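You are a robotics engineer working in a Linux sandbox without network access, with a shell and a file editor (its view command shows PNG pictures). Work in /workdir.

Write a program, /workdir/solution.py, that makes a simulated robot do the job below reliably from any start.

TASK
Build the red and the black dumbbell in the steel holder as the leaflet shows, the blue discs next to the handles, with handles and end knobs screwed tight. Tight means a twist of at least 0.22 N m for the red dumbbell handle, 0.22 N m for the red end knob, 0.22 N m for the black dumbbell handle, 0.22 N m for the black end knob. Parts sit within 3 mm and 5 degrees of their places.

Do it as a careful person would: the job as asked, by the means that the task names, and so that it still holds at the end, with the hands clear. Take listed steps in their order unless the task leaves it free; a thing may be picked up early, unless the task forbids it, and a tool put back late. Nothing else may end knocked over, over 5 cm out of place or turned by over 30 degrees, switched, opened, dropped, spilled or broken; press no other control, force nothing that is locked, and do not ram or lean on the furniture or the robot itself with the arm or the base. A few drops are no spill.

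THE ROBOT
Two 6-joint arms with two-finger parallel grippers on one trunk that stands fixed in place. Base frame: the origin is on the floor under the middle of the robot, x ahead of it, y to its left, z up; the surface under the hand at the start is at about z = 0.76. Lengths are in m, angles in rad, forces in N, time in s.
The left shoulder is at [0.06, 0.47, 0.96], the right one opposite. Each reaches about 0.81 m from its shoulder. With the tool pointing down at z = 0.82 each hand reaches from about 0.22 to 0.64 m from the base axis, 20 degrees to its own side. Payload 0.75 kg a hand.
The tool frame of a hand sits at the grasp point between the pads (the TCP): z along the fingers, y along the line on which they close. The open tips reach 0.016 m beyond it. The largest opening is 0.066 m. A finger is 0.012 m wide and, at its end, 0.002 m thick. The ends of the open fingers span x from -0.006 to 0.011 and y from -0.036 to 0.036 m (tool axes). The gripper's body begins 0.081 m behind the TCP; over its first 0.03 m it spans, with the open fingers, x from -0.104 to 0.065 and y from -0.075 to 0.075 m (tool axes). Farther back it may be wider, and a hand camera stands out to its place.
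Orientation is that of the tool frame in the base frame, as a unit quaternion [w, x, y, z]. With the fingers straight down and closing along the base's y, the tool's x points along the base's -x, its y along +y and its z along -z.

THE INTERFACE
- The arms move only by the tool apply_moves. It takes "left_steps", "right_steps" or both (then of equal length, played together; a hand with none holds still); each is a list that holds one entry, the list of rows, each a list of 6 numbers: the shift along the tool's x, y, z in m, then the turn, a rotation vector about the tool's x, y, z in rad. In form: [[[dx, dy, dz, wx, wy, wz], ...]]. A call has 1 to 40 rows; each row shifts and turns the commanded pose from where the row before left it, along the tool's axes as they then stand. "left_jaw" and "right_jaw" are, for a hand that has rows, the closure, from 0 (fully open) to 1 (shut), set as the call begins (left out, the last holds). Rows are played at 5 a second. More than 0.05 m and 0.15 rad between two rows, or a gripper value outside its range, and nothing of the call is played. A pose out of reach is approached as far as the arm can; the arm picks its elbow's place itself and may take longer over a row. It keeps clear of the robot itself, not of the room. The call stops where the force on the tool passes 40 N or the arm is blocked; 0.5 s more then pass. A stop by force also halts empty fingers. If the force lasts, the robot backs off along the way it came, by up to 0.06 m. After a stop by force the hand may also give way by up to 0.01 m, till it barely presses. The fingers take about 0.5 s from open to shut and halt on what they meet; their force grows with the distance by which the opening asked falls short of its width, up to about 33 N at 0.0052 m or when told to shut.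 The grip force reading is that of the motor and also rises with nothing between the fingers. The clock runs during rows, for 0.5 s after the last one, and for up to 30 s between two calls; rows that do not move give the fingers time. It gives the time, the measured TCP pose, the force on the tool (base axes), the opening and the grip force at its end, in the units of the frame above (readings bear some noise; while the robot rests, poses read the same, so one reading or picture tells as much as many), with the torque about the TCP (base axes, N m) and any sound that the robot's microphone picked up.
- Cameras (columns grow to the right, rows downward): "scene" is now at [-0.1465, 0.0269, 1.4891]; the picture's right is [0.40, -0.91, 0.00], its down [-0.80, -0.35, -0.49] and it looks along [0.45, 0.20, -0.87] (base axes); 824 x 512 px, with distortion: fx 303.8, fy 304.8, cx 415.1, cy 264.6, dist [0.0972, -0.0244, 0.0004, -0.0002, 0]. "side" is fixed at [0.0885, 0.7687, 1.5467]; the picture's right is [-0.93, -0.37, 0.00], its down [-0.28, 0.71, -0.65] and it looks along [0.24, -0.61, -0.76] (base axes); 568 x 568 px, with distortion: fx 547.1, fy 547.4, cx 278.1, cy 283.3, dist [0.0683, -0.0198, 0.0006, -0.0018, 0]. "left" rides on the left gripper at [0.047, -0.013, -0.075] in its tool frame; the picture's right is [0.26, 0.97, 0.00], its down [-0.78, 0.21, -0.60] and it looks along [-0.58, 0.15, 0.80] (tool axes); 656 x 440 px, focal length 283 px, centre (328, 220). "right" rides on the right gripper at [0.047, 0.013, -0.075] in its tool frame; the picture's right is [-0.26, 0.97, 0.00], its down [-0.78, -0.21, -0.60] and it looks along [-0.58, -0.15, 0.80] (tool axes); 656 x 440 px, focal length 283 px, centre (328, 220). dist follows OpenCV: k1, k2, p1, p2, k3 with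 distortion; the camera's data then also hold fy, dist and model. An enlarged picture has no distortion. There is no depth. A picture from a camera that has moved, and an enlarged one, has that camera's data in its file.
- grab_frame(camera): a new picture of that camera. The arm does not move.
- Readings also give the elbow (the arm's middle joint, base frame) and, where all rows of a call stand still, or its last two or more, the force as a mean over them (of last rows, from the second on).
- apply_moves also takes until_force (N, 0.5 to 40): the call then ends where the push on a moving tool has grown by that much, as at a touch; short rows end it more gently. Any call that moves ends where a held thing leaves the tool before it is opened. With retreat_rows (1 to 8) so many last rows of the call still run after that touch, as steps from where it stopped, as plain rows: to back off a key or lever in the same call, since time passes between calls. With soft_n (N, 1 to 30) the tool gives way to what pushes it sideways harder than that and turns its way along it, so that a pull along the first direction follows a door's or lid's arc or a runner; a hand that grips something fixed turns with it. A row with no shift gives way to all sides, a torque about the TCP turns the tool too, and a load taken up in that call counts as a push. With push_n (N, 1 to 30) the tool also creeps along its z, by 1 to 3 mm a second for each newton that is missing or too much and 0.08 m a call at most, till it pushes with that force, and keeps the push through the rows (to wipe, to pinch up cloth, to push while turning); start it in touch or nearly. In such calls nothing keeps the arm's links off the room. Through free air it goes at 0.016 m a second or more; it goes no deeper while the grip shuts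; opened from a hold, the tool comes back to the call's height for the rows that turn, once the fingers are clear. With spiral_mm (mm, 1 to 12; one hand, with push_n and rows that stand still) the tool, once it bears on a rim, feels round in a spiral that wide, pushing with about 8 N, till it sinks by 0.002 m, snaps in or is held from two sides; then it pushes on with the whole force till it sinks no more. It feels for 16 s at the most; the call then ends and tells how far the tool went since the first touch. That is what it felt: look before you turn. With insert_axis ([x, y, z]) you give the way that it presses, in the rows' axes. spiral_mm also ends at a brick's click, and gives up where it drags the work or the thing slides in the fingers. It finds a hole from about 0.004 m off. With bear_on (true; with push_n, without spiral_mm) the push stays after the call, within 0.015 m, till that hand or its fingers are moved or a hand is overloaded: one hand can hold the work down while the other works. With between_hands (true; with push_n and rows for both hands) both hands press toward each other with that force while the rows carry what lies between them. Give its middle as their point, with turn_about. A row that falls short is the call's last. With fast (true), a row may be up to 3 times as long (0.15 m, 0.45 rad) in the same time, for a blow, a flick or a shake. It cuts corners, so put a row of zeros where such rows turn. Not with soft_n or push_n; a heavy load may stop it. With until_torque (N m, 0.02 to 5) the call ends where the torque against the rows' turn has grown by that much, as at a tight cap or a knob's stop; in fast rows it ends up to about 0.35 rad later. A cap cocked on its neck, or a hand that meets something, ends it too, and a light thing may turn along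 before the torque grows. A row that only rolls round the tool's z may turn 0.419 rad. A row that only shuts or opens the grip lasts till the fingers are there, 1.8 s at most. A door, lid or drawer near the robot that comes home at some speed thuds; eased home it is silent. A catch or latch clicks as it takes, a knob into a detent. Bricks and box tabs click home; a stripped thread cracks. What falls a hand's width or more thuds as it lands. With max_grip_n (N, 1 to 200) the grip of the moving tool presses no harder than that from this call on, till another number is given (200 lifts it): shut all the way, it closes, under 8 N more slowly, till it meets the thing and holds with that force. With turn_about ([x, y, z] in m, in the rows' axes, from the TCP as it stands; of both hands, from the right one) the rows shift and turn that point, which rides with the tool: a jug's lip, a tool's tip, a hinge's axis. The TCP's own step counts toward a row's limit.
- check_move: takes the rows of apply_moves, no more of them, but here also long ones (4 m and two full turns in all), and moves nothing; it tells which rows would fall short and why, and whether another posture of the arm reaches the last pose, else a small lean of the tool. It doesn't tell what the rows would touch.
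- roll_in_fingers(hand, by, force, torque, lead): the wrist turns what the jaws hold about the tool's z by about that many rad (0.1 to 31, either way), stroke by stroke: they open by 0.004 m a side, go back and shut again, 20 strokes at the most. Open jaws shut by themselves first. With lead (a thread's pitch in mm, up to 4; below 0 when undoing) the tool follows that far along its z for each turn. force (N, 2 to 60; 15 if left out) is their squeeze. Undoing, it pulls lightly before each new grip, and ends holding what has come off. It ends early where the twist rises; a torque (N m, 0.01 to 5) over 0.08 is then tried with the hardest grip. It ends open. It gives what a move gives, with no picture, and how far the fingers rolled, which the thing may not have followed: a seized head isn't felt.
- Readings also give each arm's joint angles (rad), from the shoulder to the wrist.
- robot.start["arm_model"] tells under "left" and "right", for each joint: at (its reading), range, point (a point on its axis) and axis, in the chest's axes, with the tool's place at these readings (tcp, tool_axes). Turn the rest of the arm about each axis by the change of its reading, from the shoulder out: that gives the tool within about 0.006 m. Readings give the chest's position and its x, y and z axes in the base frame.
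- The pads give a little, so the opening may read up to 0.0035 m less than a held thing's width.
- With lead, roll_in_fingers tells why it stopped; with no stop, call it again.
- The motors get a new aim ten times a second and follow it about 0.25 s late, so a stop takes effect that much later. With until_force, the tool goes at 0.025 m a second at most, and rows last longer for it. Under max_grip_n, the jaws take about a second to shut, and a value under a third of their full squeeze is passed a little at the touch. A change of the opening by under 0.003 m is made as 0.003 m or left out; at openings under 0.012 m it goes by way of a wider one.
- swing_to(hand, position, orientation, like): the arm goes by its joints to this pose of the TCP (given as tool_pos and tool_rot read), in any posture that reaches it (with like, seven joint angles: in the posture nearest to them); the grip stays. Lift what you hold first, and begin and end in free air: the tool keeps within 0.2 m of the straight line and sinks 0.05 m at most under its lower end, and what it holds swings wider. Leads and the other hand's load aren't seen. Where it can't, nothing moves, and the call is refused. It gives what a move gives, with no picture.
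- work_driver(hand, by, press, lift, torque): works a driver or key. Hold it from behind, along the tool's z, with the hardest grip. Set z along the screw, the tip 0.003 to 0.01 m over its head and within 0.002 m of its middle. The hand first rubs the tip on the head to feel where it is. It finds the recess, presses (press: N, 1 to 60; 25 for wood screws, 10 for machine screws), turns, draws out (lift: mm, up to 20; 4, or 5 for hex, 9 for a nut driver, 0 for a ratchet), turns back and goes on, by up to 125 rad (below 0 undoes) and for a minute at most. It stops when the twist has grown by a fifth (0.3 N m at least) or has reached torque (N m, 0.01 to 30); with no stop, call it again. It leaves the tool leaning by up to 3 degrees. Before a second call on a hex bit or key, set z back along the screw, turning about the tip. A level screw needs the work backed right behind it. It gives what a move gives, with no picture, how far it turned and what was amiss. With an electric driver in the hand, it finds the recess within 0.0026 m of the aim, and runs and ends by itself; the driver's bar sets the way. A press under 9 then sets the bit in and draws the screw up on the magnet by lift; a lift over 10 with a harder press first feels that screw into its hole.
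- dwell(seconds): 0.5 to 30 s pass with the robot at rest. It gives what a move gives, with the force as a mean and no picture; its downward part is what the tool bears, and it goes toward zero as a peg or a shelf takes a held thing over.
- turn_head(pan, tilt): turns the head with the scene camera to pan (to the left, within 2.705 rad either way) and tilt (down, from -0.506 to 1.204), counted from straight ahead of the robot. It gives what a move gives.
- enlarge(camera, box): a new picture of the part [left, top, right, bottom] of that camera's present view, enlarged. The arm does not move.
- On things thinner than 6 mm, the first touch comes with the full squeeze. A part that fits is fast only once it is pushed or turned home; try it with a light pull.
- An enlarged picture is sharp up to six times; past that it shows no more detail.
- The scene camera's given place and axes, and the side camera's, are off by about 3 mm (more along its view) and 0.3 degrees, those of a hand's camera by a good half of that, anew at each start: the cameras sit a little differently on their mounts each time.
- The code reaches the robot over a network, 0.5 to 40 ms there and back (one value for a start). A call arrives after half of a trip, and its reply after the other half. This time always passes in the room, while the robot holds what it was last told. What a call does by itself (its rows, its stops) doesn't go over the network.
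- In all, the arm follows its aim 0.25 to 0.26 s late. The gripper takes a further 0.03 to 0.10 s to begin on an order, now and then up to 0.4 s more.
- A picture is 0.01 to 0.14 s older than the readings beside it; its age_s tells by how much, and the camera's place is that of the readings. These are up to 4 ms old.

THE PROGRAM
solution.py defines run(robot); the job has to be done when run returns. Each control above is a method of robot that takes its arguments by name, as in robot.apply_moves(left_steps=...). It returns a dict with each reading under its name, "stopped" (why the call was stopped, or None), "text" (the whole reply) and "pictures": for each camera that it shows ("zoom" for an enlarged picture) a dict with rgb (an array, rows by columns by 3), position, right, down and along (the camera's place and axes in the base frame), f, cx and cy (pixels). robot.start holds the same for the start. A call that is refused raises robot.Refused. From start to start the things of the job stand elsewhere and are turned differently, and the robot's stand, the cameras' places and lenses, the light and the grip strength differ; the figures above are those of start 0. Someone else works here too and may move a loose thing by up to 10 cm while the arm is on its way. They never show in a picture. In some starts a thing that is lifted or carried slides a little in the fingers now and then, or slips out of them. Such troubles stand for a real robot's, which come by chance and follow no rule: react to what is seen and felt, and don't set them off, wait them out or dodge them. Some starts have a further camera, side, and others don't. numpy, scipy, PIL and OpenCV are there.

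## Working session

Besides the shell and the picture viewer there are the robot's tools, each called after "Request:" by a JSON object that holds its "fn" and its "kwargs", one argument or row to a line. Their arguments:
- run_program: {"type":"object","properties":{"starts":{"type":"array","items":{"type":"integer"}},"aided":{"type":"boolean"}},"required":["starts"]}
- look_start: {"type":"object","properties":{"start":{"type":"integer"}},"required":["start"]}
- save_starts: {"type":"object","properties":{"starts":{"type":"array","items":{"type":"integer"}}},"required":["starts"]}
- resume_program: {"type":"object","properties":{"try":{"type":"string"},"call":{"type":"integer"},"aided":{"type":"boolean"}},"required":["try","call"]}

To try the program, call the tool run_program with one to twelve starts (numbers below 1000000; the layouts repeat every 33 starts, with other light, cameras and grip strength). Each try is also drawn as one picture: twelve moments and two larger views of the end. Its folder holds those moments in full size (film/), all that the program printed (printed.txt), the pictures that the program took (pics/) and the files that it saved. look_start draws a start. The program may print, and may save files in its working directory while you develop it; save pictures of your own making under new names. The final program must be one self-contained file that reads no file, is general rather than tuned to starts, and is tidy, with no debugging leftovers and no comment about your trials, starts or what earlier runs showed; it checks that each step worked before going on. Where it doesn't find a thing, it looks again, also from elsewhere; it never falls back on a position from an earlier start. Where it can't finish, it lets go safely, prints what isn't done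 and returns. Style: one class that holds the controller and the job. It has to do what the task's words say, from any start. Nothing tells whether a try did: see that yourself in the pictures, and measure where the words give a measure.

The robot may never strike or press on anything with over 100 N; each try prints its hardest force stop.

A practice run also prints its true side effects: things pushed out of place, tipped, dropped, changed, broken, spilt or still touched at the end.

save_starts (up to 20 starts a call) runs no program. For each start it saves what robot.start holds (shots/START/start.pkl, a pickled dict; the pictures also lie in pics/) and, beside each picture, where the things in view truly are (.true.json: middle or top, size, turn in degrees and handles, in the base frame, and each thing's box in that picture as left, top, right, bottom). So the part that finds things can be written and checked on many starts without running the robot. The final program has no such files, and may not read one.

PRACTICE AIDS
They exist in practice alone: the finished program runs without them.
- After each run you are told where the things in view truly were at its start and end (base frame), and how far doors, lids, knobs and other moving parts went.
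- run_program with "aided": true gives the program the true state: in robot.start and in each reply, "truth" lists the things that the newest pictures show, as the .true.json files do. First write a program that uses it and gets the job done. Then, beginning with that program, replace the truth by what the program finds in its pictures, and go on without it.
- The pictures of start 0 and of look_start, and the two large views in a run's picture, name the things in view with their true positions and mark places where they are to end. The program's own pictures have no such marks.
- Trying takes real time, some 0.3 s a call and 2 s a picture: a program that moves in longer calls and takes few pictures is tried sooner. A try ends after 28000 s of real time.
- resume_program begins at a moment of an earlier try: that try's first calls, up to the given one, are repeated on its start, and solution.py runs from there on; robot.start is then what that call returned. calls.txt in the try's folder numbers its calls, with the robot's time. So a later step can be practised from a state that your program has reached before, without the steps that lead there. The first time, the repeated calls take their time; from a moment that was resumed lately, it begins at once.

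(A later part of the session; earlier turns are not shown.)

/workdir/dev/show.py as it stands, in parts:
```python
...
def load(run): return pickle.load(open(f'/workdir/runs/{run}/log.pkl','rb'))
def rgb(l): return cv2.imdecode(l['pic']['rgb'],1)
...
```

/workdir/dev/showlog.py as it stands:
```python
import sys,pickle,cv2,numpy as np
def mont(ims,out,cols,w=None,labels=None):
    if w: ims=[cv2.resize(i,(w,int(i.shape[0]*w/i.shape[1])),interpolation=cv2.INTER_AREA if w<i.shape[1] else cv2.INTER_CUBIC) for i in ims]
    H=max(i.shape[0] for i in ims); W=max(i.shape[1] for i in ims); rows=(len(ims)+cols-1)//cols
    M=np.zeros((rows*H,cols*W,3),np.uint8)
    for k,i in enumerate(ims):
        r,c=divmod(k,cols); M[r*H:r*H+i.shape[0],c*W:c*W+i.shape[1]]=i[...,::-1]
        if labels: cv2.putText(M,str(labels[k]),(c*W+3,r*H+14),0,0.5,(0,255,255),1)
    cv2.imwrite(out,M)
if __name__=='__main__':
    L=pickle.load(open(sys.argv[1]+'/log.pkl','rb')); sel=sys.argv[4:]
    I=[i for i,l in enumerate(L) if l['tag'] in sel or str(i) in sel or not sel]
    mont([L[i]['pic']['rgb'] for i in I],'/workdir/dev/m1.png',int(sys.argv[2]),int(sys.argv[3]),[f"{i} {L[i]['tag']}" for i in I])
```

```bash
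cd /workdir && sed -n 420,790p dev/main.py
```

```text
        if camera in self.arms:
            arm = self.arms[camera]
            view.q, view.gap = self.joints(arm), self.gap(arm)
            pos, frame, _ = self.chain(arm, view.q)
            view.mount = np.c_[frame.T @ view.axes, frame.T @ (view.pos - pos)]
            arm.mounts.append(view.mount)
            if around is None:
                arm.camera = Record(mount=view.mount, f=view.f, centre=view.centre, size=view.clear.shape)
            self.hide_fingers(self.on_tool(arm, view), view.gap)
            view = self.in_room(arm, view)
        return view

    def new_view(self, picture):
        rgb = picture['rgb']
        smooth = cv2.GaussianBlur(rgb, (0, 0), 0.7)
        hue, saturation, value = cv2.cvtColor(smooth, cv2.COLOR_RGB2HSV).astype(int).transpose(2, 0, 1)
        light = np.percentile(value, 80)
        wood = (hue > 11) & (hue < 27) & (saturation > 45) & (saturation < 125) & (value > 0.5 * light)
        warmth = (smooth[..., 0] - smooth[..., 2].astype(float)) / (smooth.sum(2) + 1)
        wood_warmth, wood_saturation = (np.median(warmth[wood]), np.median(saturation[wood])) if wood.mean() > 0.05 else (0.12, 85)
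        masks = dict(yellow=(hue > 17) & (hue < 36) & (saturation > wood_saturation + 55) & (value > 55),
                     green=(hue > 48) & (hue < 85) & (saturation > 85) & (value > 30),
                     blue=(hue > 100) & (hue < 122) & (saturation > 105) & (value > 45),
                     red=((hue < 7) | (hue > 168)) & (saturation > 105) & (value > 35),
                     black=(value < 0.56 * light) & (saturation < 90),
                     steel=(warmth < wood_warmth - 0.06) & (saturation < 90))
        return Record(image=rgb.astype(np.float32), masks={k: m.astype(np.float32) for k, m in masks.items()},
                      clear=np.ones(rgb.shape[:2], np.float32), f=picture['f'], pos=np.array(picture['position']),
                      centre=np.array([picture['cx'], picture['cy']]) - 0.5,
                      axes=orthonormal(np.stack([picture['right'], picture['down'], picture['along']], 1)))

    def on_tool(self, arm, view, fit=None, mount=None):
        """A hand camera's view in the tool's frame."""
        fit, mount = arm.fit if fit is None else fit, np.mean(arm.mounts, 0) if mount is None else mount
        return Record(**{**vars(view), 'pos': mount[:, 3] + fit[12:15], 'axes': rot(fit[15:18]) @ mount[:, :3]})

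    def in_room(self, arm, view, fit=None):
        """A hand camera's view in the base frame."""
        view, (pos, frame) = self.on_tool(arm, view, fit, view.mount), self.pose(arm, view.q, fit)
        view.pos, view.axes = pos + frame @ view.pos, frame @ view.axes
        return view

    def close_up(self, arm, point, size):
        """An enlarged picture by the hand's camera, `size` metres wide, round a point."""
        camera = self.in_room(arm, Record(**vars(arm.camera), q=self.joints(arm)))
        width = camera.f * size / max((point - camera.pos) @ camera.axes[:, 2], 0.05)
        return self.look(arm.name, project(camera, point), max(width, 110))

    def hide(self, view, points):
        """Marks the part of a picture that a convex thing covers."""
        cv2.fillConvexPoly(view.clear, cv2.convexHull(project(view, points).astype(np.int32)), 0.0)

    def hide_fingers(self, view, gap):
        finger = np.vstack([corners((-0.002, 0, 0.016), (0.008, 0.003, 0.016)), corners((-0.012, 0, -0.04), (0.027, 0.025, -0.04))])
        for side in (-1, 1):
            self.hide(view, (finger + [0, gap / 2, 0]) * [1, side, 1])

    def hide_column(self, view, pos, frame, radius, low, high):
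        self.hide(view, lathe([(radius, low), (radius, high)], 16) @ frame.T + pos)

    def search(self, view, body, colour, places, frames):
        """Scores a body at many places: its colour should fill its outline and stop there.

        Gives (score, place, frame) for the best places that lie apart."""
        mask, found = view.masks[colour], []
        angles = np.arange(16) * np.pi / 8
        for frame in frames:
            points = body @ frame.T
            middles = project(view, places + points.mean(0))
            near = np.flatnonzero(sample(cv2.blur(mask, (9, 9)), middles[None])[0] > 0.25) if len(places) < 32000 else []
            if len(near) == 0:
                continue
            pixels = project(view, places[near, None] + points)
            extreme = (pixels @ np.array([np.cos(angles), np.sin(angles)])).argmax(1)
            vertices = np.take_along_axis(pixels, extreme[..., None], 1)
            sides = np.roll(vertices, -1, 1) - vertices
            lengths = norm(sides, axis=2) + 1e-9
            margin = 0.005 * view.f / norm(places[near] - view.pos, axis=1)[:, None, None]
            outward = sides[..., ::-1] * [1, -1] / lengths[..., None] * margin
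            score = 0
            for share in (1 / 6, 1 / 2, 5 / 6):
                rim = vertices + sides * share
                score = score + (sample(mask, rim - outward * 0.6) + sample(mask, rim - outward * 1.6)
                                 - sample(mask, rim + outward * 0.6) - sample(mask, rim + outward * 1.6)) / 6
            score = (score * lengths).sum(1) / lengths.sum(1)
            found += [(s, place, frame) for s, place in zip(score, places[near]) if s > 0.3]
        peaks = []
        for peak in sorted(found, key=lambda f: -f[0]):
            if all(norm(peak[1] - other[1]) > 0.03 for other in peaks):
                peaks.append(peak)
        return peaks

    def edges(self, view, pixels, normals, reach, colour):
        """Seeks the edge along each normal; with a colour, only where that colour ends."""
        steps = np.arange(-np.ceil(reach) - 3, np.ceil(reach) + 3.1, 0.5)
        lines = pixels[:, None] + normals[:, None] * steps[:, None]
        profile = sample(view.image, lines)
        if colour not in (None, 'black'):
            profile -= profile.mean(2, keepdims=True)
        strength = norm(profile[:, 7:-5] - profile[:, 5:-7], axis=2)
        valid = strength > 3
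        if colour:
            inside = sample(view.masks[colour], lines) > 0.5
            valid &= inside[:, 1:-11] & ~inside[:, 11:-1]
        best, row = np.clip((strength * valid).argmax(1), 1, strength.shape[1] - 2), np.arange(len(pixels))
        before, peak, after = strength[row, best - 1], strength[row, best], strength[row, best + 1]
        offset = steps[6:-6][best] + np.clip((before - after) / (before - 2 * peak + after - 1e-6) / 4, -0.5, 0.5)
        visible = (sample(view.clear, lines) > 0.5).all(1)
        return pixels + normals * offset[:, None], valid[row, best] & visible, visible

    def contour(self, view, points, pos, frame, count, is_ring):
        """Evenly spread points on a ring or on a body's outline, with their outward normals in the picture."""
        pixels = project(view, points @ frame.T + pos)
        first = np.arange(len(points)) if is_ring else cv2.convexHull(pixels.astype(np.float32), returnPoints=False)[:, 0]
        second = np.roll(first, -1)
        sides = pixels[second] - pixels[first]
        lengths = norm(sides, axis=1) + 1e-9
        normals = sides[:, ::-1] * [1, -1] / lengths[:, None]
        normals *= np.sign(((pixels[first] - pixels.mean(0)) * normals).sum(1))[:, None]
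        ends = np.cumsum(lengths)
        marks = (np.arange(count) + 0.5) / count * ends[-1]
        side = np.searchsorted(ends, marks)
        share = ((ends[side] - marks) / lengths[side])[:, None]
        return points[first[side]] * share + points[second[side]] * (1 - share), normals[side]

    def curves(self, shape, colour, fine):
        """The edges of a shape to look for: points, how many samples, whether a ring, and the colour inside.

        Without a colour every edge counts; with one, the rings join in once the fit is fine."""
        rings = shape.rings + shape.details if colour is None else shape.rings if fine else []
        return [(shape.body, 96, False, colour)] * (shape.body is not None) + [(ring, 36, True, None) for ring in rings]

    def track(self, view, shape, colour, pos, frame, spread, reach):
        """Fits a shape to the edges within `reach` of it. `spread` tells how far it may shift and turn.

        The support of the result is the share of its visible edges that are found in the picture."""
        pivot, change = UP * shape.pinch, np.zeros(6)
        scale = view.f / max(((pos + frame @ pivot) - view.pos) @ view.axes[:, 2], 0.03)

        def moved(change):
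            turned = rot(change[3:] * spread[3:]) @ frame
            return pos + frame @ pivot + change[:3] * spread[:3] - turned @ pivot, turned

        def misses(change):
            place, turned = moved(change)
            return ((project(view, points @ turned.T + place) - pixels) * normals).sum(1)

        for distance in (reach, reach * 0.6, reach * 0.3, 0.001, 0.0005) if colour else (reach, reach * 0.6):
            (place, turned), matches, in_sight = moved(change), [], 0
            for curve, count, is_ring, inside in self.curves(shape, colour, distance <= 0.001):
                points, normals = self.contour(view, curve, place, turned, count, is_ring)
                pixels, good, visible = self.edges(view, project(view, points @ turned.T + place), normals,
                                                   max(distance * scale, 1.5), inside)
                matches.append((points[good], pixels[good], normals[good]))
                in_sight += visible.sum()
            points, pixels, normals = (np.vstack(column) for column in zip(*matches))
            if len(points) < 16:
                return Record(pos=pos, frame=frame, support=0.0)
            softness = max(0.6, distance * scale / 6)
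            change = least_squares(lambda c: np.r_[np.arcsinh(misses(c) / softness), c], change, loss='soft_l1', max_nfev=15).x
        close = abs(misses(change)) < max(1.0, (0.0003 if colour else 0.00015) * scale)
        place, turned = moved(change)
        return Record(pos=place, frame=turned, support=close.sum() / max(in_sight, 40),
                      points=points[close], pixels=pixels[close], normals=normals[close])

    def sweep(self, view, shape, pos, frame, shifts, turns, blur, spread):
        """Tries all these shifts and turns of a shape against the edges of a close-up, and refines the best.

        The score of the result tells how well the picture's edges run along the shape's, from 0 to 1."""
        sigma = max(blur * view.f / ((pos - view.pos) @ view.axes[:, 2]), 0.8)
        smooth = cv2.GaussianBlur(view.image, (0, 0), sigma)
        right, down = (cv2.Sobel(smooth, cv2.CV_32F, *order) * sigma / 8 for order in ((1, 0), (0, 1)))
        weight = view.clear / ((right ** 2 + down ** 2).sum(2) + 3)
        grain = np.dstack([(right ** 2 - down ** 2).sum(2) * weight, 2 * (right * down).sum(2) * weight, view.clear])

        def scores(pos, frame, shifts):
            found = [self.contour(view, curve, pos, frame, count, is_ring) for curve, count, is_ring, _ in self.curves(shape, None, True)]
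            points, (x, y) = np.vstack([points for points, _ in found]), np.vstack([normals for _, normals in found]).T
            values = sample(grain, project(view, points @ frame.T + pos + shifts[:, None]))
            return (values[..., 0] @ (x * x - y * y) + values[..., 1] @ (2 * x * y)) / np.maximum(values[..., 2].sum(1), 0.5 * len(x))

        best = (-np.inf, pos, frame)
        for turn in turns:
            turned = rot(turn) @ frame
            place = pos + (frame - turned)[:, 2] * shape.pinch
            score = scores(place, turned, shifts)
            best = max(best, (score.max(), place + shifts[score.argmax()], turned), key=lambda tried: tried[0])
        fit = self.track(view, shape, None, best[1], best[2], spread, 2 * blur)
        fit.score = scores(fit.pos, fit.frame, np.zeros((1, 3)))[0]
        return fit

    # ---------------------------------------------------------------- survey and calibration

    def overview(self, attempt=0):
        """The head camera's picture of the work, with both arms out of the way."""
        for arm in self.arms.values():
            self.park(arm)
        self.reply = self.robot.turn_head(pan=0.05 + 0.2 * np.sin(2 * attempt), tilt=0.9)
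        picture = self.robot.grab_frame(camera='scene')['pictures']['scene']
        return self.look('scene', project(self.new_view(picture), np.array([0.42, 0.04, TABLE])), 420 + 60 * attempt)

    def table_grid(self, z, step):
        x, y = np.meshgrid(np.arange(0.23, 0.62, step), np.arange(-0.6, 0.7, step))
        return np.c_[x.ravel(), y.ravel(), np.full(x.size, z)]

    def spot_holder(self, view):
        frames = [rot(UP * yaw) for yaw in np.radians(np.arange(0, 180, 7.5))]
        fits = [self.track(view, HOLDER, 'steel', place, frame, np.array([0.01, 0.01, 1e-4, 1e-4, 1e-4, 0.1]), 0.008)
                for _, place, frame in self.search(view, HOLDER.body, 'steel', self.table_grid(TABLE, 0.007), frames)[:4]]
        return max((fit for fit in fits if fit.support > 0.45), key=lambda fit: fit.support, default=None)

    def spot(self, view, kind, colour, places, spread=STANDING):
        """All that looks like a standing part of this kind and colour, the likeliest first."""
        shape, found = KINDS[kind], []
        for score, place, frame in self.search(view, shape.body[::3] if len(shape.body) > 24 else shape.body, colour,
                                               places, [np.eye(3)])[:10]:
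            away = (place - view.pos) * [1, 1, 0] / norm((place - view.pos)[:2])
            fits = [self.track(view, shape, colour, place + away * shift, rot(UP * yaw), spread, 0.005)
                    for yaw in ((0, np.pi / 6) if kind in ('end', 'knob') else (0,))
                    for shift in ((-0.007, 0, 0.007, 0.014) if kind == 'handle' else (0,))]
            fit = max(fits, key=lambda fit: fit.support)
            fit.score = (score + 3 * fit.support) / 4
            if fit.score > 0.55:
                found.append(fit)
        return sorted(found, key=lambda fit: -fit.score)

    def rod_contrast(self, view, pos):
        """How much stands out over a hexagon: an end has a rod there, a knob has nothing."""
        across = np.cross(UP, pos - view.pos)
        points = pos + UP * np.linspace(0.03, 0.085, 20)[:, None, None] + np.linspace(-0.008, 0.008, 13)[:, None] * across / norm(across)
        return abs(np.diff(sample(view.image, project(view, points)), axis=1)).mean()

    def identify(self, view):
        """Names the eighteen parts in an overview; gives nothing unless all are seen."""
        parts, middles, grid = [], {}, self.table_grid(TRAY, 0.0041)

        def add(kind, colour, owner, fit):
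            name = f'{kind} disc of the {owner} dumbbell' if kind in DISCS else f'{colour} {kind}'
            parts.append(Record(name=name, kind=kind, shape=KINDS[kind], colour=colour, owner=owner, pos=fit.pos,
                                frame=fit.frame, slot=fit.pos, lost=False, mounted=False))

        discs = {colour: self.spot(view, colour, colour, grid)[:4] for colour in DISCS}
        if any(len(fits) < 4 for fits in discs.values()):
            return []
        for colour in self.towers:
            handles, hexagons = ([fit for fit in self.spot(view, kind, colour, grid)
                                  if min(norm(fit.pos - disc.pos) for fits in discs.values() for disc in fits) < 0.2]
                                 for kind in ('handle', 'knob'))
            if len(handles) < 1 or len(hexagons) < 2:
                return []
            knob, end = sorted(hexagons[:2], key=lambda fit: self.rod_contrast(view, fit.pos))
            for kind, fit in (('end', end), ('handle', handles[0]), ('knob', knob)):
                add(kind, colour, colour, fit)
            middles[colour] = (end.pos + handles[0].pos + knob.pos) / 3
        for colour, fits in discs.items():
            fits.sort(key=lambda fit: fit.pos @ (middles['black'] - middles['red']))
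            for owner, fit in zip(('red', 'red', 'black', 'black'), fits):
                add(colour, colour, owner, fit)
        return parts

    def survey(self):
        for attempt in range(4):
            view = self.overview(attempt)
            self.holder = self.spot_holder(view)
            self.parts = self.identify(view) if self.holder else []
            if self.parts:
                return
        raise RuntimeError('the holder and the eighteen parts were not all found')

    def sight_discs(self, arm, view, discs):
        """Finds the discs in a hand camera's picture, which may point some degrees off."""
        view, blobs = self.in_room(arm, view), []
        for colour in DISCS:
            _, _, stats, centres = cv2.connectedComponentsWithStats(view.masks[colour].astype(np.uint8))
            blobs += [(colour, centre) for stat, centre in zip(stats[1:], centres[1:]) if 200 < stat[4] < 9000]
        discs = [disc for disc in discs if (disc.pos - view.pos) @ view.axes[:, 2] > 0.08]
        pairs = [(disc, centre, centre - project(view, disc.pos + UP * disc.shape.height / 2))
                 for disc in discs for colour, centre in blobs if colour == disc.colour]
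        pairs = [pair for pair in pairs if norm(pair[2]) < 65]
        groups = [[other for other in pairs if norm(other[2] - pair[2]) < 16] for pair in pairs]
        group = max(groups, key=len, default=[])

        def shifted(change):
            return Record(**{**vars(view), 'pos': view.pos + change[:3] * 0.006, 'axes': rot(change[3:] * 0.05) @ view.axes})

        if len(group) >= 3:
            points = np.array([disc.pos + UP * disc.shape.height / 2 for disc, _, _ in group])
            centres = np.array([centre for _, centre, _ in group])
            view = shifted(least_squares(lambda c: np.r_[(project(shifted(c), points) - centres).ravel() / 2, c],
                                         np.zeros(6), loss='soft_l1').x)
        fits = [(disc, self.track(view, disc.shape, disc.colour, disc.pos, np.eye(3), np.array([0.005, 0.005, 0.004, 1e-4, 1e-4, 1e-4]), 0.007))
                for disc in discs if sample(view.clear, project(view, disc.pos)[None, None]).item() > 0.5]
        return [(disc, fit) for disc, fit in fits if fit.support > 0.7 and len(fit.points) > 50]

    def sight_fingertips(self, arm, view):
        """The inner edges of the fingertips in a picture; they tell where the camera sits on the tool."""
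        seen, matches = self.on_tool(arm, view), []
        seen.clear = np.ones_like(seen.clear)
        for side in (-1, 1):
            points = np.array([[x, side * (view.gap / 2 - 0.0002), 0.016] for x in np.linspace(0, 0.006, 5)])
            pixels = project(seen, points)
            along = (pixels[-1] - pixels[0]) / norm(pixels[-1] - pixels[0])
            normals = np.tile(side * along[::-1] * [1, -1], (len(points), 1))
            pixels, good, _ = self.edges(seen, pixels, normals, 12, 'black')
            good &= sample(view.masks['black'], (pixels + normals * np.arange(4, 16)[:, None, None])).max(0) < 0.5
            matches.append((points[good], pixels[good], normals[good]))
        return [np.vstack(column) for column in zip(*matches)]

    def adjust(self, arm, sightings, discs):
        """Fits the arm's errors to all the edges that its camera has seen; gives the usual miss in pixels.

        The discs' places, and how far each colour's outline seems shrunk, are fitted along with them."""
        index = {id(disc): i for i, disc in enumerate(discs)}

        def misses(x):
            fit, shrinks, shifts = x[:18] * FIT_SPREAD, 0.4 + 0.3 * x[18:21], x[21:].reshape(-1, 2) * 0.002
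            rows = []
            for view, seen, (points, pixels, normals) in sightings:
                rows.append(((project(self.on_tool(arm, view, fit), points) - pixels) * normals).sum(1))
                view = self.in_room(arm, view, fit)
                for disc, match in seen:
                    at = match.points[::4] + disc.pos + np.r_[shifts[index[id(disc)]], 0]
                    rows.append(((project(view, at) - match.pixels[::4]) * match.normals[::4]).sum(1)
                                - shrinks[DISCS.index(disc.colour)])
            return np.r_[np.concatenate(rows) / 0.5, x]

        start = np.r_[arm.fit / FIT_SPREAD, np.zeros(3 + 2 * len(discs))]
        result = least_squares(misses, start, loss='soft_l1', max_nfev=25)
        arm.fit = result.x[:18] * FIT_SPREAD
        return np.median(abs(result.fun)) * 0.5

    def calibrate(self, arm):
        """Looks at the discs from several postures and learns where the tool truly is."""
        discs = [part for part in self.parts if part.kind in DISCS]
        own = np.mean(sorted((disc.pos for disc in discs), key=lambda p: norm(p - arm.shoulder))[:6], axis=0)
        shared = min((disc.pos for disc in discs), key=lambda p: max(norm(p - a.shoulder) for a in self.arms.values()))
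        stations = [(own, 0.36, 0, 0), (own, 0.38, 1.7, 0.2), (own, 0.35, -1.9, -0.2), ((own + shared) / 2, 0.38, -1.5, 0),
                    (shared, 0.25, -2.6, 0), (shared, 0.22, -0.9, 0), (shared, 0.33, 0.3, 0.3), ((own + shared) / 2, 0.37, 1.6, 0),
                    (own, 0.35, 2.7, 0), (own - [0.04, 0, 0], 0.22, 2.0, 0)]
        sightings = []
        for place, distance, roll, lean in stations:
            frame = tool_frame(self.bearing(arm, place) + roll, lean)
            pos = place - frame @ [0.047 - 0.3 * distance, 0, distance - 0.075]
            if self.clearance(arm, pos[None], frame[None], self.obstacles())[0] < 0.03:
                pos[2] = max(pos[2], 1.04)
            self.travel(arm, pos, frame)
            view = self.look(arm.name)
            sightings.append((view, self.sight_discs(arm, view, discs), self.sight_fingertips(arm, view)))
            if len(sightings) in (1, 3):
                self.adjust(arm, sightings, discs)
        self.adjust(arm, sightings, discs)
        sightings = [(view, self.sight_discs(arm, view, discs), tips) for view, _, tips in sightings]
        if self.adjust(arm, sightings, discs) > 0.5 or sum(len(seen) > 0 for _, seen, _ in sightings) < 5:
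            raise RuntimeError(f'the {arm.name} arm could not be calibrated')

    # ---------------------------------------------------------------- planning

    def socket(self, tower):
        """The middle of the floor of a dumbbell's socket."""
        return np.r_[(self.holder.pos + self.holder.frame[:, 0] * tower.side * SOCKET_OFFSET)[:2], SOCKET_FLOOR]

    def seat(self, tower):
        """Where a dumbbell's next part comes to lie, and how far its rod stands out over that."""
        seat, tip = self.socket(tower), SOCKET_RIM
        for part in tower.parts:
            seat, tip = seat + UP * part.shape.shoulder, max(tip, seat[2] + part.shape.height)
        return seat, tip - seat[2]

    def grip_yaw(self, part):
        """The tool's yaw at which the fingers meet a knob's flats."""
        return np.arctan2(part.frame[1, 0], part.frame[0, 0]) + np.pi / 2 if part.kind == 'knob' else None
```

```bash
cd /workdir && sed -n 790,1121p dev/main.py
```

```text
        return np.arctan2(part.frame[1, 0], part.frame[0, 0]) + np.pi / 2 if part.kind == 'knob' else None

    def around(self, place):
        """The obstacles but for those in the pile at a place."""
        return self.obstacles([part for part in self.parts if norm((part.pos - place)[:2]) < 0.02])

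    def plan(self, arm, part, start, goal, rise):
        """The best way for an arm to pick a part up at one place and to bring it down on another."""
        pinch, ends = UP * part.shape.pinch, (self.around(start), self.around(goal))
        ways = [(self.posture(arm, start + pinch, 0.03, lean, ends[0], self.grip_yaw(part)),
                 self.posture(arm, goal + pinch, rise + 0.012, lean, ends[1])) for lean in LEANS]
        grip, drop = min(ways, key=lambda way: way[0].cost + way[1].cost)
        return Record(arm=arm, cost=grip.cost + drop.cost, lean=grip.lean, yaw=grip.yaw)

    def relay_places(self, part):
        """Level places in reach of both arms: the tops of resting discs, and the tray between two empty slots."""
        resting = [other for other in self.parts if other is not part and not other.mounted and not other.lost]
        places = [other.pos + UP * other.shape.height for other in resting
                  if other.kind in DISCS and other.shape.radius > part.shape.radius - 0.003]
        places += [(one.slot + two.slot) / 2 for one, two in combinations(self.parts, 2) if norm(one.slot - two.slot) < 0.1]
        return [place for place in places
                if all(norm((place - arm.shoulder)[:2]) < 0.64 for arm in self.arms.values())
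                and all(norm((other.pos - place)[:2]) > 0.065 or other.pos[2] < place[2] - 0.01 for other in resting)]

    def route(self, part, tower):
        """The plan for the first leg of a part's way, and the place of the relay if it takes both arms."""
        seat, rise = self.seat(tower)
        direct = min((self.plan(arm, part, part.pos, seat, rise) for arm in self.arms.values()), key=lambda way: way.cost)
        options = [(direct.cost, direct, None)]
        for place in self.relay_places(part) if direct.cost > 2 else []:
            for feeder, builder in permutations(self.arms.values()):
                first = self.plan(feeder, part, part.pos, place, 0.01)
                options.append((first.cost + self.plan(builder, part, place, seat, rise).cost + 1.5, first, place))
        return min(options, key=lambda option: option[0])

    def choose(self, tower, kind):
        """Of two like discs, the one clear of the handles comes first, and the one that both arms reach last."""
        def rank(part):
            crowded = any(other.kind == 'handle' and 0 < norm(other.pos - part.pos) < 0.1 for other in self.parts)
            return crowded, -max(norm(part.pos - arm.shoulder) for arm in self.arms.values())

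        return min((part for part in self.parts if part.kind == kind and part.owner == tower.colour and not part.mounted), key=rank)

    # ---------------------------------------------------------------- handling

    def hover(self, arm, part, pos, frame):
        """Brings the open hand over a part, where the camera sees it between the fingers."""
        shape = part.shape
        aside = frame[:, 0] * [1, 1, 0] * (0.03 if part.kind == 'handle' else 0.005)
        self.travel(arm, pos + UP * max(shape.height + 0.035, shape.pinch + 0.055) + aside, frame)

    def locate(self, arm, part, sunk=False):
        """Corrects a resting part's place by the hand's camera; tells whether it is there."""
        shape = Record(**{**vars(part.shape), 'body': None}) if sunk else part.shape
        view = self.close_up(arm, part.pos + UP * shape.shoulder * 0.6, 0.14 + shape.shoulder)
        fits = [part] if sunk else self.spot(view, part.kind, part.colour, part.pos + lattice((0.024, 0.003), (0.024, 0.003), (0, 1)))
        if not fits:
            return False
        pos, frame = fits[0].pos, fits[0].frame
        if part.kind == 'end' or part.mounted and part.kind in DISCS:
            self.hide_column(view, pos, frame, 0.008, shape.shoulder, 0.07)
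        sight = (pos - view.pos) / (pos - view.pos)[2]
        shifts = lattice((0.003, 0.0005), (0.003, 0.0005), (0.009, 0.0015)) @ [[1, 0, 0], [0, 1, 0], sight]
        turns = lattice((0, 1), (0, 1), (0.06 if part.kind in ('end', 'knob') else 0, 0.03))
        fit = self.sweep(view, shape, pos, frame, shifts, turns, 0.0003, np.array([0.002, 0.002, 0.002, 1e-4, 1e-4, 0.05]))
        if fit.score > 0.3:
            part.pos, part.frame = fit.pos, fit.frame
        return fit.score > 0.3

    def pick(self, arm, part, lean, yaw):
        shape, frame = part.shape, tool_frame(yaw, lean)
        for _ in range(3):
            expected = part.pos
            self.hover(arm, part, part.pos, frame)
            if not self.locate(arm, part):
                raise RuntimeError(f'the {part.name} is not where it was')
            if norm(part.pos - expected) < 0.008:
                break
        if part.kind == 'knob':
            frame = tool_frame(yaw + wrap(self.grip_yaw(part) - yaw, np.pi / 3), lean)
        pos = part.pos + UP * shape.pinch - frame @ PINCH
        above = pos + UP * max(shape.shoulder - shape.pinch + 0.012, 0.008)
        self.glide(arm, np.r_[pos[:2], self.pose(arm)[0][2]], frame)
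        self.glide(arm, above + UP * 0.012, frame)
        self.align(arm, above, frame, 0.0006)
        self.plumb(arm, pos[2], 0.002)
        self.set_jaw(arm, 1)
        if not -0.0045 < self.gap(arm) - shape.width < 0.002:
            raise RuntimeError(f'the {arm.name} hand did not get hold of the {part.name}')
        pos, frame = self.pose(arm)
        arm.held = Record(part=part, lean=lean, pos=frame.T @ (part.pos - pos) * [1, 0, 1], frame=frame.T @ part.frame)
        self.plumb(arm, pos[2] + 0.035)
        self.settle(arm)

    def check_hold(self, arm):
        """Measures how the part sits in the fingers; tells whether the camera could make it out."""
        held, shape = arm.held, arm.held.part.shape
        pos, frame = self.pose(arm)
        middle = held.pos + held.frame[:, 2] * shape.shoulder / 2
        view = self.on_tool(arm, self.close_up(arm, pos + frame @ middle, 0.1))
        if held.part.kind == 'end':
            self.hide_column(view, held.pos, held.frame, 0.009, shape.shoulder, shape.height)
        sight = (middle - view.pos) * [1, 0, 1] / (middle - view.pos)[2]
        spin = 0.06 if held.part.kind == 'end' else 0.001
        for scope in (1, 3):
            shifts = lattice((0.002 * scope, 0.0005), (0.0005, 0.0005), (0.004 * scope, 0.001)) @ [[1, 0, 0], [0, 1, 0], sight]
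            step = 0.04 if shape.pinch < 0.02 else 0.02
            fit = self.sweep(view, shape, held.pos, held.frame, shifts, lattice((0, 1), (2 * step * scope, step), (spin, 0.03)),
                             0.0003, np.array([0.002, 0.0005, 0.002, 0.01, 0.05, spin]))
            if fit.score > 0.45:
                held.pos, held.frame = fit.pos, fit.frame
                return True
        return False

    def upright(self, arm, yaw):
        """The tool's axes, near this yaw, at which the held part stands upright."""
        frame = tool_frame(yaw, arm.held.lean)
        return rot(turn_between(frame @ arm.held.frame[:, 2], UP)) @ frame

    def lower(self, arm, foot, frame, depth, tolerance):
        """Brings the held part's underside to a point and sinks it; gives how far it stays short."""
        pos = foot - frame @ arm.held.pos
        self.glide(arm, pos + UP * 0.012, frame, 0.008)
        self.align(arm, pos, frame, tolerance)
        return self.plumb(arm, pos[2] - depth, 0.0015)

    def release(self, arm):
        """Lets the support take the held part's weight, opens, and rises clear of it."""
        held, (pos, frame) = arm.held, self.pose(arm)
        part, loaded = held.part, self.sag(arm, arm.anchor)
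        self.command(arm, [arm.aim - loaded * share for share in (0.3, 0.6, 0.9, 0.9)])
        pos, frame = self.pose(arm)
        part.pos, arm.held = pos + frame @ held.pos, None
        part.frame = rot(turn_between(frame @ held.frame[:, 2], UP)) @ frame @ held.frame
        self.set_jaw(arm, 0)
        self.withdraw(arm, part)

    def withdraw(self, arm, part):
        self.settle(arm)
        self.plumb(arm, max(part.pos[2] + part.shape.height + 0.035, self.pose(arm)[0][2] + 0.01), 0.006)
        self.settle(arm)

    def set_down(self, arm, place):
        part = arm.held.part
        self.check_hold(arm)
        frame = self.upright(arm, self.posture(arm, place + UP * part.shape.pinch, 0.02, arm.held.lean, self.around(place)).yaw)
        self.travel(arm, place + UP * 0.035 - frame @ arm.held.pos, frame)
        self.check_hold(arm)
        self.lower(arm, place + UP * 0.012, self.upright(arm, yaw_and_tilt(frame)[0]), 0.013, 0.0012)
        self.release(arm)
        part.pos[2] = place[2]

    # ---------------------------------------------------------------- fitting

    def lookout(self, arm, frame, drop, room):
        """The place beside the held part, `drop` under it, round which the camera has `room` in clear view."""
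        held, shape = arm.held, arm.held.part.shape
        view = self.on_tool(arm, arm.camera)
        view.clear = np.ones(view.size, np.float32)
        self.hide_fingers(view, self.gap(arm))
        self.hide_column(view, held.pos, held.frame, shape.radius, 0, shape.shoulder)
        view.clear[[0, -1]] = view.clear[:, [0, -1]] = 0
        offsets = lattice((0.09, 0.003), (0.09, 0.003), (0, 1)) - UP * drop
        points = held.pos + offsets @ frame
        free = sample(cv2.distanceTransform(view.clear.astype(np.uint8), cv2.DIST_L2, 5), project(view, points)[None])[0]
        depth = (points - view.pos) @ view.axes[:, 2]
        free *= depth ** 2 / norm(points - view.pos, axis=1) / view.f
        return offsets[(np.minimum(free, room) - 0.1 * norm(offsets, axis=1)).argmax()]

    def find_tip(self, arm, expected):
        """The middle of a rod's top, from a close-up."""
        view = self.close_up(arm, expected, 0.04)
        fit = self.sweep(view, ROD_TIP, expected, np.eye(3), lattice((0.012, 0.0003), (0.012, 0.0003), (0, 1)), np.zeros((1, 3)),
                         0.0002, np.array([1e-3, 1e-3, 1e-4, 1e-4, 1e-4, 1e-4]))
        return fit.pos if fit.score > 0.4 else None

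    def sight_tip(self, arm, tip, frame):
        """Holds the part beside and above a rod, and finds the rod's top next to it."""
        for attempt in range(4):
            self.travel(arm, tip - self.lookout(arm, frame, 0.02 + 0.007 * attempt, 0.016) - frame @ arm.held.pos, frame)
            found = self.find_tip(arm, tip)
            if found is not None:
                if norm(found - tip) < 0.006:
                    return found
                tip = found
        raise RuntimeError('the top of the rod is not where it was')

    def thread(self, arm, tower):
        """Lowers the held disc, handle or knob over the dumbbell's rod."""
        part, (seat, rise) = arm.held.part, self.seat(tower)
        yaw = self.posture(arm, seat + UP * part.shape.pinch, rise + 0.012, arm.held.lean, self.around(seat)).yaw
        tip = np.r_[tower.parts[-1].pos[:2], seat[2] + rise]
        self.check_hold(arm)
        for offset in ((0, 0), (0, 0), (1, 0), (-1, 0), (0, 1), (0, -1)):
            tip = self.sight_tip(arm, tip, self.upright(arm, yaw))
            self.check_hold(arm)
            frame = self.upright(arm, yaw)
            if self.lower(arm, tip + UP * 0.004 + rot(UP * yaw) @ [*offset, 0] * 0.001, frame, 0.014, 0.0004) < 0.005:
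                break
            self.plumb(arm, (tip - frame @ arm.held.pos)[2] + 0.02)
            self.settle(arm)
        else:
            raise RuntimeError(f'the {part.name} does not go on the rod')
        if part.kind in DISCS:
            self.plumb(arm, (seat - frame @ arm.held.pos)[2] - 0.001)
        self.release(arm)

    def socket_end(self, arm, tower):
        """Sets the held end into its socket, flats to flats."""
        held = arm.held
        self.check_hold(arm)

        def fitting_frame():
            axis = self.upright(arm, 0) @ held.frame[:, 0]
            yaw = np.arctan2(*self.holder.frame[1::-1, 0]) - np.arctan2(axis[1], axis[0])
            seat = self.socket(tower)
            return self.upright(arm, self.posture(arm, seat + UP * held.part.shape.pinch, 0.03, held.lean, self.around(seat), yaw).yaw)

        for attempt in range(4):
            frame, seat = fitting_frame(), self.socket(tower)
            self.travel(arm, seat - self.lookout(arm, frame, 0.075, 0.04) - frame @ held.pos, frame)
            self.locate_holder(arm)
            if norm(self.socket(tower) - seat) > 0.01:
                continue
            self.check_hold(arm)
            frame, seat = fitting_frame(), self.socket(tower)
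            self.glide(arm, seat + UP * 0.05 - frame @ held.pos, frame)
            if self.lower(arm, np.r_[seat[:2], SOCKET_RIM + 0.005], frame, SOCKET_RIM - SOCKET_FLOOR + 0.008, 0.0006) < 0.007:
                return self.release(arm)
            self.plumb(arm, (seat - frame @ held.pos)[2] + 0.04)
            self.settle(arm)
        raise RuntimeError(f'the {held.part.name} does not go into its socket')

    def locate_holder(self, arm):
        view = self.look(arm.name)
        held, (pos, frame) = arm.held, self.pose(arm)
        self.hide_column(view, pos + frame @ held.pos, frame @ held.frame, 0.026, 0, held.part.shape.shoulder)
        fit = self.track(view, HOLDER, 'steel', self.holder.pos, self.holder.frame, np.array([0.005, 0.005, 0.001, 1e-4, 1e-4, 0.05]), 0.006)
        if fit.support < 0.4:
            fit = self.spot_holder(self.overview())
            if fit is None:
                raise RuntimeError('the holder is not to be seen')
        self.holder = fit

    def twist(self, arm):
        """The torque about the vertical, as the wrist's last joint feels it."""
        axis = self.pose(arm)[1][:, 2]
        return np.array(self.reply[arm.name + '_torque']) @ axis / axis[2]

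    def screw(self, arm, part):
        """Turns a handle or knob that rests on its thread, stroke by stroke, till it is tight."""
        pinch, width = (0.115, 0.040) if part.kind == 'handle' else (0.011, HEX_FLATS)
        obstacles = self.around(part.pos)
        lean = min((self.posture(arm, part.pos + UP * pinch, 0.015, lean, obstacles) for lean in LEANS), key=lambda way: way.cost).lean
        stroke = np.pi / 3 * (5 if lean == 0 else 1)
        first = self.bearing(arm, part.pos) + stroke / 2
        if part.kind == 'knob':
            first += wrap(self.grip_yaw(part) - first, np.pi / 3) if lean else -((first + 0.26 - self.grip_yaw(part)) % (np.pi / 3)) + 0.26
        pivot, turned = part.pos + UP * pinch, 0.0

        def pose_at(angle):
            frame = tool_frame(first - angle, lean)
            return pivot - UP * THREAD_PITCH * (turned + angle) / (2 * np.pi) - frame @ (PINCH * UP), frame

        pos, frame = pose_at(0)
        self.glide(arm, np.r_[pos[:2], self.pose(arm)[0][2]], frame)
        self.glide(arm, pos + UP * 0.012, frame)
        angles = np.linspace(0, stroke, int(stroke / 0.12) + 2)
        while turned < 12 * np.pi:
            self.align(arm, *pose_at(0), 0.0008)
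            self.set_jaw(arm, 1)
            if not -0.0045 < self.gap(arm) - width < 0.003:
                raise RuntimeError(f'the {arm.name} hand did not get hold of the {part.name}')
            stopped = self.follow(arm, map(pose_at, angles[1:]), until_torque=0.3)
            print('   stroke', round(turned / 2 / np.pi, 2), stopped, self.twist(arm), self.gap(arm), (self.pose(arm)[0] - pose_at(stroke)[0]) * 1000)
            if stopped:
                angle = (first - yaw_and_tilt(self.pose(arm)[1])[0] + 0.3) % (2 * np.pi) - 0.3
                for step in range(24):
                    self.follow(arm, [pose_at(angle + 0.02 * step)] * 3)
                    print('    ', step, round(self.twist(arm), 3), round(np.degrees(wrap(first - yaw_and_tilt(self.pose(arm)[1])[0] - angle)), 2), self.gap(arm))
                    if self.twist(arm) > TIGHT + 0.1:
                        break
                self.set_jaw(arm, 0)
                self.withdraw(arm, part)
                return
            self.set_jaw(arm, 0)
            self.follow(arm, map(pose_at, angles[::-1]))
            turned += stroke
        raise RuntimeError(f'the {part.name} does not get tight')

    # ---------------------------------------------------------------- the job

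    def use(self, arm):
        for other in self.arms.values():
            if other is not arm:
                self.park(other)

    def fetch(self, part, tower):
        """Gets a part into a hand that reaches its dumbbell, by way of the other hand if need be."""
        for _ in range(3):
            _, way, place = self.route(part, tower)
            self.use(way.arm)
            self.pick(way.arm, part, way.lean, way.yaw)
            if place is None:
                return way.arm
            self.set_down(way.arm, place)
        raise RuntimeError(f'the {part.name} cannot be brought to the holder')

    def add(self, tower, kind):
        part = self.choose(tower, kind)
        arm = self.fetch(part, tower)
        seat = self.seat(tower)[0]
        if kind == 'end':
            self.socket_end(arm, tower)
        else:
            self.thread(arm, tower)
        self.hover(arm, part, part.pos, self.pose(arm)[1])
        part.mounted = True
        ok = self.locate(arm, part, kind == 'end')
        print('  placed', part.name, ok, (part.pos - seat) * 1000)
        if kind in ('handle', 'knob'):
            self.screw(arm, part)
            part.pos[2] = seat[2]
        tower.parts.append(part)

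    def prepare(self):
        self.survey()
        for arm in self.arms.values():
            self.calibrate(arm)
            self.park(arm)
        side = 1 if self.holder.frame[1, 0] > 0 else -1
        self.towers['red'].side, self.towers['black'].side = side, -side
```

```bash
cd /workdir && cat dev/wrap.py dev/show.py dev/rings.py dev/edit.py; cat solution.py; ls runs | tail -5; ls runs/023_start0
```

```text
import sys,pickle,os,time,copy; sys.path.insert(0,'/workdir/dev')
from main import *
np.set_printoptions(precision=2,suppress=True,linewidth=220)
class Spy:
    """records calls, pictures and truth"""
    def __init__(s,robot,start=None,n=0):
        s.r=robot; s.start=dict(robot.start); s.Refused=robot.Refused; s.truth=robot.start.get('truth'); s.n=n; s.pic=None
        if start is not None:
            st=pickle.load(open(f'/workdir/shots/{start}/start.pkl','rb')); s.start['arm_model']=st['arm_model']; s.start['pictures']=st['pictures']
    def __getattr__(s,k):
        def f(**kw):
            r=getattr(s.r,k)(**kw); s.n+=1
            if r.get('pictures'):
                s.pic=list(r['pictures'].values())[0]
                if r.get('truth'): s.truth=r['truth']
            x=[l for l in r['text'].split('\n') if l and not l.startswith(('left_','right_','chest','head','clock','left joints','right joints','pictures','truth'))]
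            if x and k not in('enlarge','grab_frame'): print('   >>',s.n,str(x)[:300])
            return r
        return f
class Dev(DumbbellBuilder):
    def __init__(s,robot,start=None,n=0):
        s.log=[]; s.moves=[]; s.states={}; s.score=0; super().__init__(Spy(robot,start,n))
    def mark(s,*a):
        """state to resume from"""
        print(f'#{s.robot.n} t={s.reply["clock"]:.0f}',*a); s.states[s.robot.n]=pickle.dumps((s.arms,s.parts,s.holder,s.towers,a))
    def restore(s,run):
        s.arms,s.parts,s.holder,s.towers,a=pickle.loads(pickle.load(open(f'/workdir/runs/{run}/states.pkl','rb'))[s.robot.n])
        for p in s.parts: p.shape=KINDS[p.kind]
        return a
    def look(s,camera,*a,**k):
        v=super().look(camera,*a,**k); pic=dict(s.robot.pic); pic['rgb']=cv2.imencode('.jpg',pic['rgb'],[1,98,cv2.IMWRITE_JPEG_SAMPLING_FACTOR,cv2.IMWRITE_JPEG_SAMPLING_FACTOR_444])[1]
        f=sys._getframe(1); tag=f.f_code.co_name
        if tag=='close_up': tag=f.f_back.f_code.co_name
        arm=s.arms.get(camera)
        s.log.append(dict(tag=tag,cam=camera,n=s.robot.n,pic=pic,view={k:x for k,x in vars(v).items() if k not in('image','masks','clear')},truth=s.robot.truth,tracks=[],
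            pose=s.pose(arm) if arm else None,arm=copy.deepcopy(arm) if arm else None)); return v
    def track(s,view,shape,colour,pos,frame,spread,reach):
        r=super().track(view,shape,colour,pos,frame,spread,reach)
        if s.log and abs(view.f-s.log[-1]['view']['f'])<1e-6 and len(s.log[-1]['tracks'])<60: s.log[-1]['tracks'].append(dict(vpos=view.pos,vaxes=view.axes,shape=shape,colour=colour,pos=pos,frame=frame,spread=spread,reach=reach,out=r))
        return r
    def sweep(s,*a):
        r=super().sweep(*a); s.score=r.score; return r
    def command(s,arm,aims,*a,**k):
        try: return super().command(arm,aims,*a,**k)
        finally:
            r=s.reply; n=arm.name; f=sys._getframe(1); s.moves.append(dict(n=s.robot.n,by=f.f_code.co_name,by2=f.f_back.f_code.co_name,arm=n,aim=arm.aim,anchor=arm.anchor,lead=arm.lead,q=s.joints(arm),pose=s.pose(arm),J=s.chain(arm,s.joints(arm))[2],F=np.r_[r[n+'_ft_force'],r[n+'_torque']],held=arm.held.part.kind if arm.held else None,t=r['clock'],gap=s.gap(arm)))
    def align(s,arm,pos,frame,tol):
        n=s.robot.n; super().align(arm,pos,frame,tol); p,m=s.pose(arm); print('     align',s.robot.n-n,(p-pos)*1000,np.degrees(rotvec(m@frame.T)))
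    def plumb(s,arm,height,*a):
        p0=s.pose(arm)[0]; r=super().plumb(arm,height,*a); print('     plumb %.0f lag %.1f'%((height-p0[2])*1000,r*1000),(s.pose(arm)[0]-p0)[:2]*1000); return r
    def locate(s,arm,part,*a):
        p=part.pos; ok=super().locate(arm,part,*a); c=part.pos+UP*part.shape.height/2; t=s.true(c)
        print('    locate',part.name,ok,'%.2f'%s.score,'moved',(part.pos-p)*1000,'err',(c-t['centre'])*1000 if t else None); return ok
    def check_hold(s,arm):
        h=arm.held; p0,m0=h.pos,h.frame; ok=super().check_hold(arm); p,m=s.pose(arm); c=p+m@(h.pos+h.frame[:,2]*h.part.shape.height/2); t=s.true(c)
        print('    hold',ok,'%.2f'%s.score,h.pos*1000,'d',(h.pos-p0)*1000,np.degrees(rotvec(h.frame@m0.T)),'err',(c-t['centre'])*1000 if t else None,t and t['tilt']); return ok
    def find_tip(s,arm,e):
        r=super().find_tip(arm,e); print('    tip','%.2f'%s.score,None if r is None else (r-e)*1000); return r
    def pick(s,arm,part,lean,yaw):
        print('   pick',arm.name,part.name,'lean %.0f roll %.0f'%(np.degrees(lean),np.degrees(wrap(yaw-s.bearing(arm,part.pos))))); super().pick(arm,part,lean,yaw); print('    gap',s.gap(arm))
    def save(s): pickle.dump(dict(log=s.log,moves=s.moves),open('log.pkl','wb')); pickle.dump(s.states,open('states.pkl','wb'))
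    def true(s,pos,name=''):
        T=[t for t in s.robot.truth or [] if name in t['name'] and norm(np.array(t['centre'])-pos)<.015]
        return min(T,key=lambda t:norm(np.array(t['centre'])-pos),default=None)
STEPS=[(c,k) for k in LEAFLET for c in('red','black')]
def go(robot,first=0,last=18,resume=None):
    b=Dev(robot,*resume[1:]) if resume else Dev(robot)
    try:
        if resume: first=b.restore(resume[0])[0]
        else:
            b.prepare()
            for arm in b.arms.values(): print(np.degrees(arm.fit[:6]),arm.fit[6:9]*1000,np.degrees(arm.fit[9:12]),arm.fit[12:15]*1000,np.degrees(arm.fit[15:]))
        for i in range(first,last):
            b.mark(i,*STEPS[i]); b.add(b.towers[STEPS[i][0]],STEPS[i][1])
        b.mark(last,'done')
    except RuntimeError as e: print('ERROR',b.robot.n,e)
    finally: b.save()
    return b
import sys,pickle; sys.path.insert(0,'/workdir/dev')
from main import *
from showlog import mont
np.set_printoptions(precision=2,suppress=True,linewidth=220)
def load(run): return pickle.load(open(f'/workdir/runs/{run}/log.pkl','rb'))
def rgb(l): return cv2.imdecode(l['pic']['rgb'],1)
B=DumbbellBuilder.__new__(DumbbellBuilder)
def view(l):
    v=B.new_view({**l['pic'],'rgb':rgb(l)}); vars(v).update(l['view']); return v
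def dots(im,uv,col,r=1):
    for u in uv:
        if abs(u).max()<5000: cv2.circle(im,tuple((u*16).round().astype(int).tolist()),int(12*r),col,-1,cv2.LINE_AA,4)
def overlay(l,k=1,minsup=0.0):
    im=cv2.resize(rgb(l),None,fx=k,fy=k,interpolation=cv2.INTER_CUBIC); sc=lambda u:(u+.5)*k-.5
    for t in (l['tracks'][-1:] if l['tag'] in('locate','check_hold') else l['tracks']):
        v=Record(**{**l['view'],'pos':t['vpos'],'axes':t['vaxes']}); o=t['out']; sh=t['shape']
        if o.support<minsup: continue
        for c,_,ring,_ in B.curves(sh,t['colour'],True):
            dots(im,sc(project(v,B.contour(v,c,o.pos,o.frame,40,ring)[0]@o.frame.T+o.pos)),(255,0,255))
        if o.support: dots(im,sc(o.pixels),(0,255,255),.7)
        u=sc(project(v,o.pos)); cv2.putText(im,'%.2f %.2f'%(o.support,getattr(o,'score',0)),(int(np.clip(u[0],0,im.shape[1]-40)),int(np.clip(u[1],12,im.shape[0]))),0,.45,(255,255,255),1)
    return im
if __name__=='__main__':
    L=load(sys.argv[1])['log']; sel=sys.argv[4:]
    I=[i for i,l in enumerate(L) if l['tag'] in sel or str(i) in sel or not sel]; w=int(sys.argv[3])
    mont([overlay(L[i],max(1,w/rgb(L[i]).shape[1]),0.5 if L[i]['cam']=='scene' else 0) for i in I],'/workdir/dev/m1.png',int(sys.argv[2]),w,[f"{i} {L[i]['tag']} #{L[i]['n']}" for i in I])
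import sys; sys.path.insert(0,'/workdir/dev')
from show import *
def ringmap(l,t,rs,zs,sides=48):
    """edge score of rings (r,z) for the tracked pose"""
    v=view(l); v.pos,v.axes=t['vpos'],t['vaxes']; o=t['out']
    sm=cv2.GaussianBlur(v.image,(0,0),1.0); gx,gy=cv2.Sobel(sm,cv2.CV_32F,1,0)/8,cv2.Sobel(sm,cv2.CV_32F,0,1)/8
    T=np.dstack([(gx*gx-gy*gy).sum(2),2*(gx*gy).sum(2)])/((gx*gx+gy*gy).sum(2)+4)[...,None]
    S=np.zeros((len(zs),len(rs)))
    for i,z in enumerate(zs):
        for j,r in enumerate(rs):
            P,N=B.contour(v,lathe([(r/np.cos(np.pi/sides),z)],sides),o.pos,o.frame,96,True); u=project(v,P@o.frame.T+o.pos)
            S[i,j]=(sample(T,u[None])[0]*np.c_[N[:,0]**2-N[:,1]**2,2*N[:,0]*N[:,1]]).sum(1).mean()
    return S
def peaks(S,rs,zs,n=6):
    M=cv2.dilate(S,np.ones((7,7))); I=np.argwhere(S==M); I=sorted(I,key=lambda i:-S[tuple(i)])[:n]
    return [(round(rs[j]*1000,1),round(zs[i]*1000,1),round(S[i,j],2)) for i,j in I]
if __name__=='__main__':
    L=load(sys.argv[1])['log']; a=[float(x)/1000 for x in sys.argv[2].split(',')]
    rs,zs=np.arange(a[0],a[1],.0001),np.arange(a[2],a[3],.0002)
    for i in sys.argv[3:]:
        l=L[int(i)]; t=max(l['tracks'],key=lambda t:t['out'].support); print(i,[tuple(map(float,p)) for p in peaks(ringmap(l,t,rs,zs,int(a[4]*1000+.5) if a[4:] else 48),rs,zs)])
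class Ed:
    def __init__(s,p='/workdir/dev/main.py'): s.p=p; s.s=open(p).read()
    def rep(s,a,b):
        assert s.s.count(a)==1,(s.s.count(a),a); s.s=s.s.replace(a,b)
    def cut(s,start,end,new):
        assert s.s.count(start)==1,(s.s.count(start),start)
        i=s.s.index(start); j=s.s.index(end,i) if end else len(s.s); s.s=s.s[:i]+new+s.s[j:]
    def method(s,name,new):
        import re
        i=s.s.index('    def %s('%name); m=re.search(r'\n\n(    def |    # ---|\ndef )',s.s[i:]); j=i+m.start()+2 if m else len(s.s)
        s.s=s.s[:i]+(new.strip('\n')+'\n\n' if new else '')+s.s[j:]
    def save(s): open(s.p,'w').write(s.s.rstrip('\n')+'\n')
import sys; sys.path.insert(0,'/workdir/dev')
from wrap import *
def run(robot): go(robot,last=9)
019_start0
020_start0
021_start0
022_start0
023_start0
calls.txt
film
film.png
log.pkl
pics
printed.txt
solution.py
states.pkl
```

```bash
cd /workdir && tail -30 runs/023_start0/printed.txt; python3 - <<'E'
import sys; sys.path.insert(0,'dev')
from show import *
L=load('023_start0')['log']
print(len(L),[(i,l['tag']) for i,l in enumerate(L)][-4:])
cv2.imwrite('dev/m1.png',cv2.resize(rgb(L[-1]),None,fx=1.6,fy=1.6,interpolation=cv2.INTER_CUBIC)[...,::-1])
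E
```

```text
    gap 0.0578
    hold True 0.92 [ 0.41  0.1  18.22] d [-0.17  0.1   0.19] [-0.14 -0.19 -0.  ] err [ 1.92 -0.62 -0.01] 0
    tip 0.59 [ 0.1  -0.38 -0.05]
    hold True 0.94 [ 0.41  0.09 18.22] d [-0.   -0.01 -0.  ] [ 0.   -0.04 -0.  ] err [ 1.    0.19 -0.29] 1
     align 5 [ 0.12  0.42 -1.83] [ 0.06  0.33 -0.12]
     plumb -12 lag 1.0 [ 0.19 -0.24]
     plumb -26 lag 0.8 [ 0.27 -0.1 ]
     plumb 40 lag -9.5 [-2.26  2.11]
    locate blue disc of the red dumbbell True 0.93 moved [-0.09  0.19  0.3 ] err [ 2.13 -0.31 -0.47]
  placed blue disc of the red dumbbell True [ 0.06  0.77 -0.47]
#283 t=628 7 black blue
   pick left blue disc of the black dumbbell lean 14 roll 0
    locate blue disc of the black dumbbell True 0.94 moved [ 0.16  0.26 -0.15] err [ 1.58 -0.37 -0.15]
     align 7 [-0.59 -0.3  -1.56] [-0.05  0.14  0.06]
     plumb -20 lag 3.1 [0.26 0.07]
     plumb 35 lag -4.1 [-0.5   1.05]
    gap 0.0571
    hold True 0.90 [ 4.03  0.08 19.99] d [-0.58  0.08 -0.35] [-0.08  0.22 -0.  ] err [ 1.14 -0.74  0.25] 1
    tip 0.70 [-0.23 -0.38 -0.05]
    hold True 0.95 [ 4.03  0.06 20.03] d [-0.   -0.02  0.05] [ 0.01 -0.02 -0.  ] err [ 1.67 -0.91  0.29] 2
     align 2 [-0.02  0.02  0.79] [-0.31 -0.13  0.27]
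     plumb -15 lag 0.8 [ 0.54 -0.07]
     plumb -26 lag 0.8 [ 0.17 -0.35]
     plumb 38 lag -6.2 [-0.39  2.07]
    locate blue disc of the black dumbbell True 0.93 moved [-0.13 -0.03  0.25] err [ 1.85 -0.11  0.02]
  placed blue disc of the black dumbbell True [-0.35  0.12  0.02]
#311 t=689 8 red handle
   pick left red handle lean 0 roll 0
    locate red handle False 0.93 moved [0. 0. 0.] err [ 0.7  -0.02 -0.49]
ERROR 313 the red handle is not where it was
68 [(64, 'find_tip'), (65, 'check_hold'), (66, 'locate'), (67, 'locate')]
```

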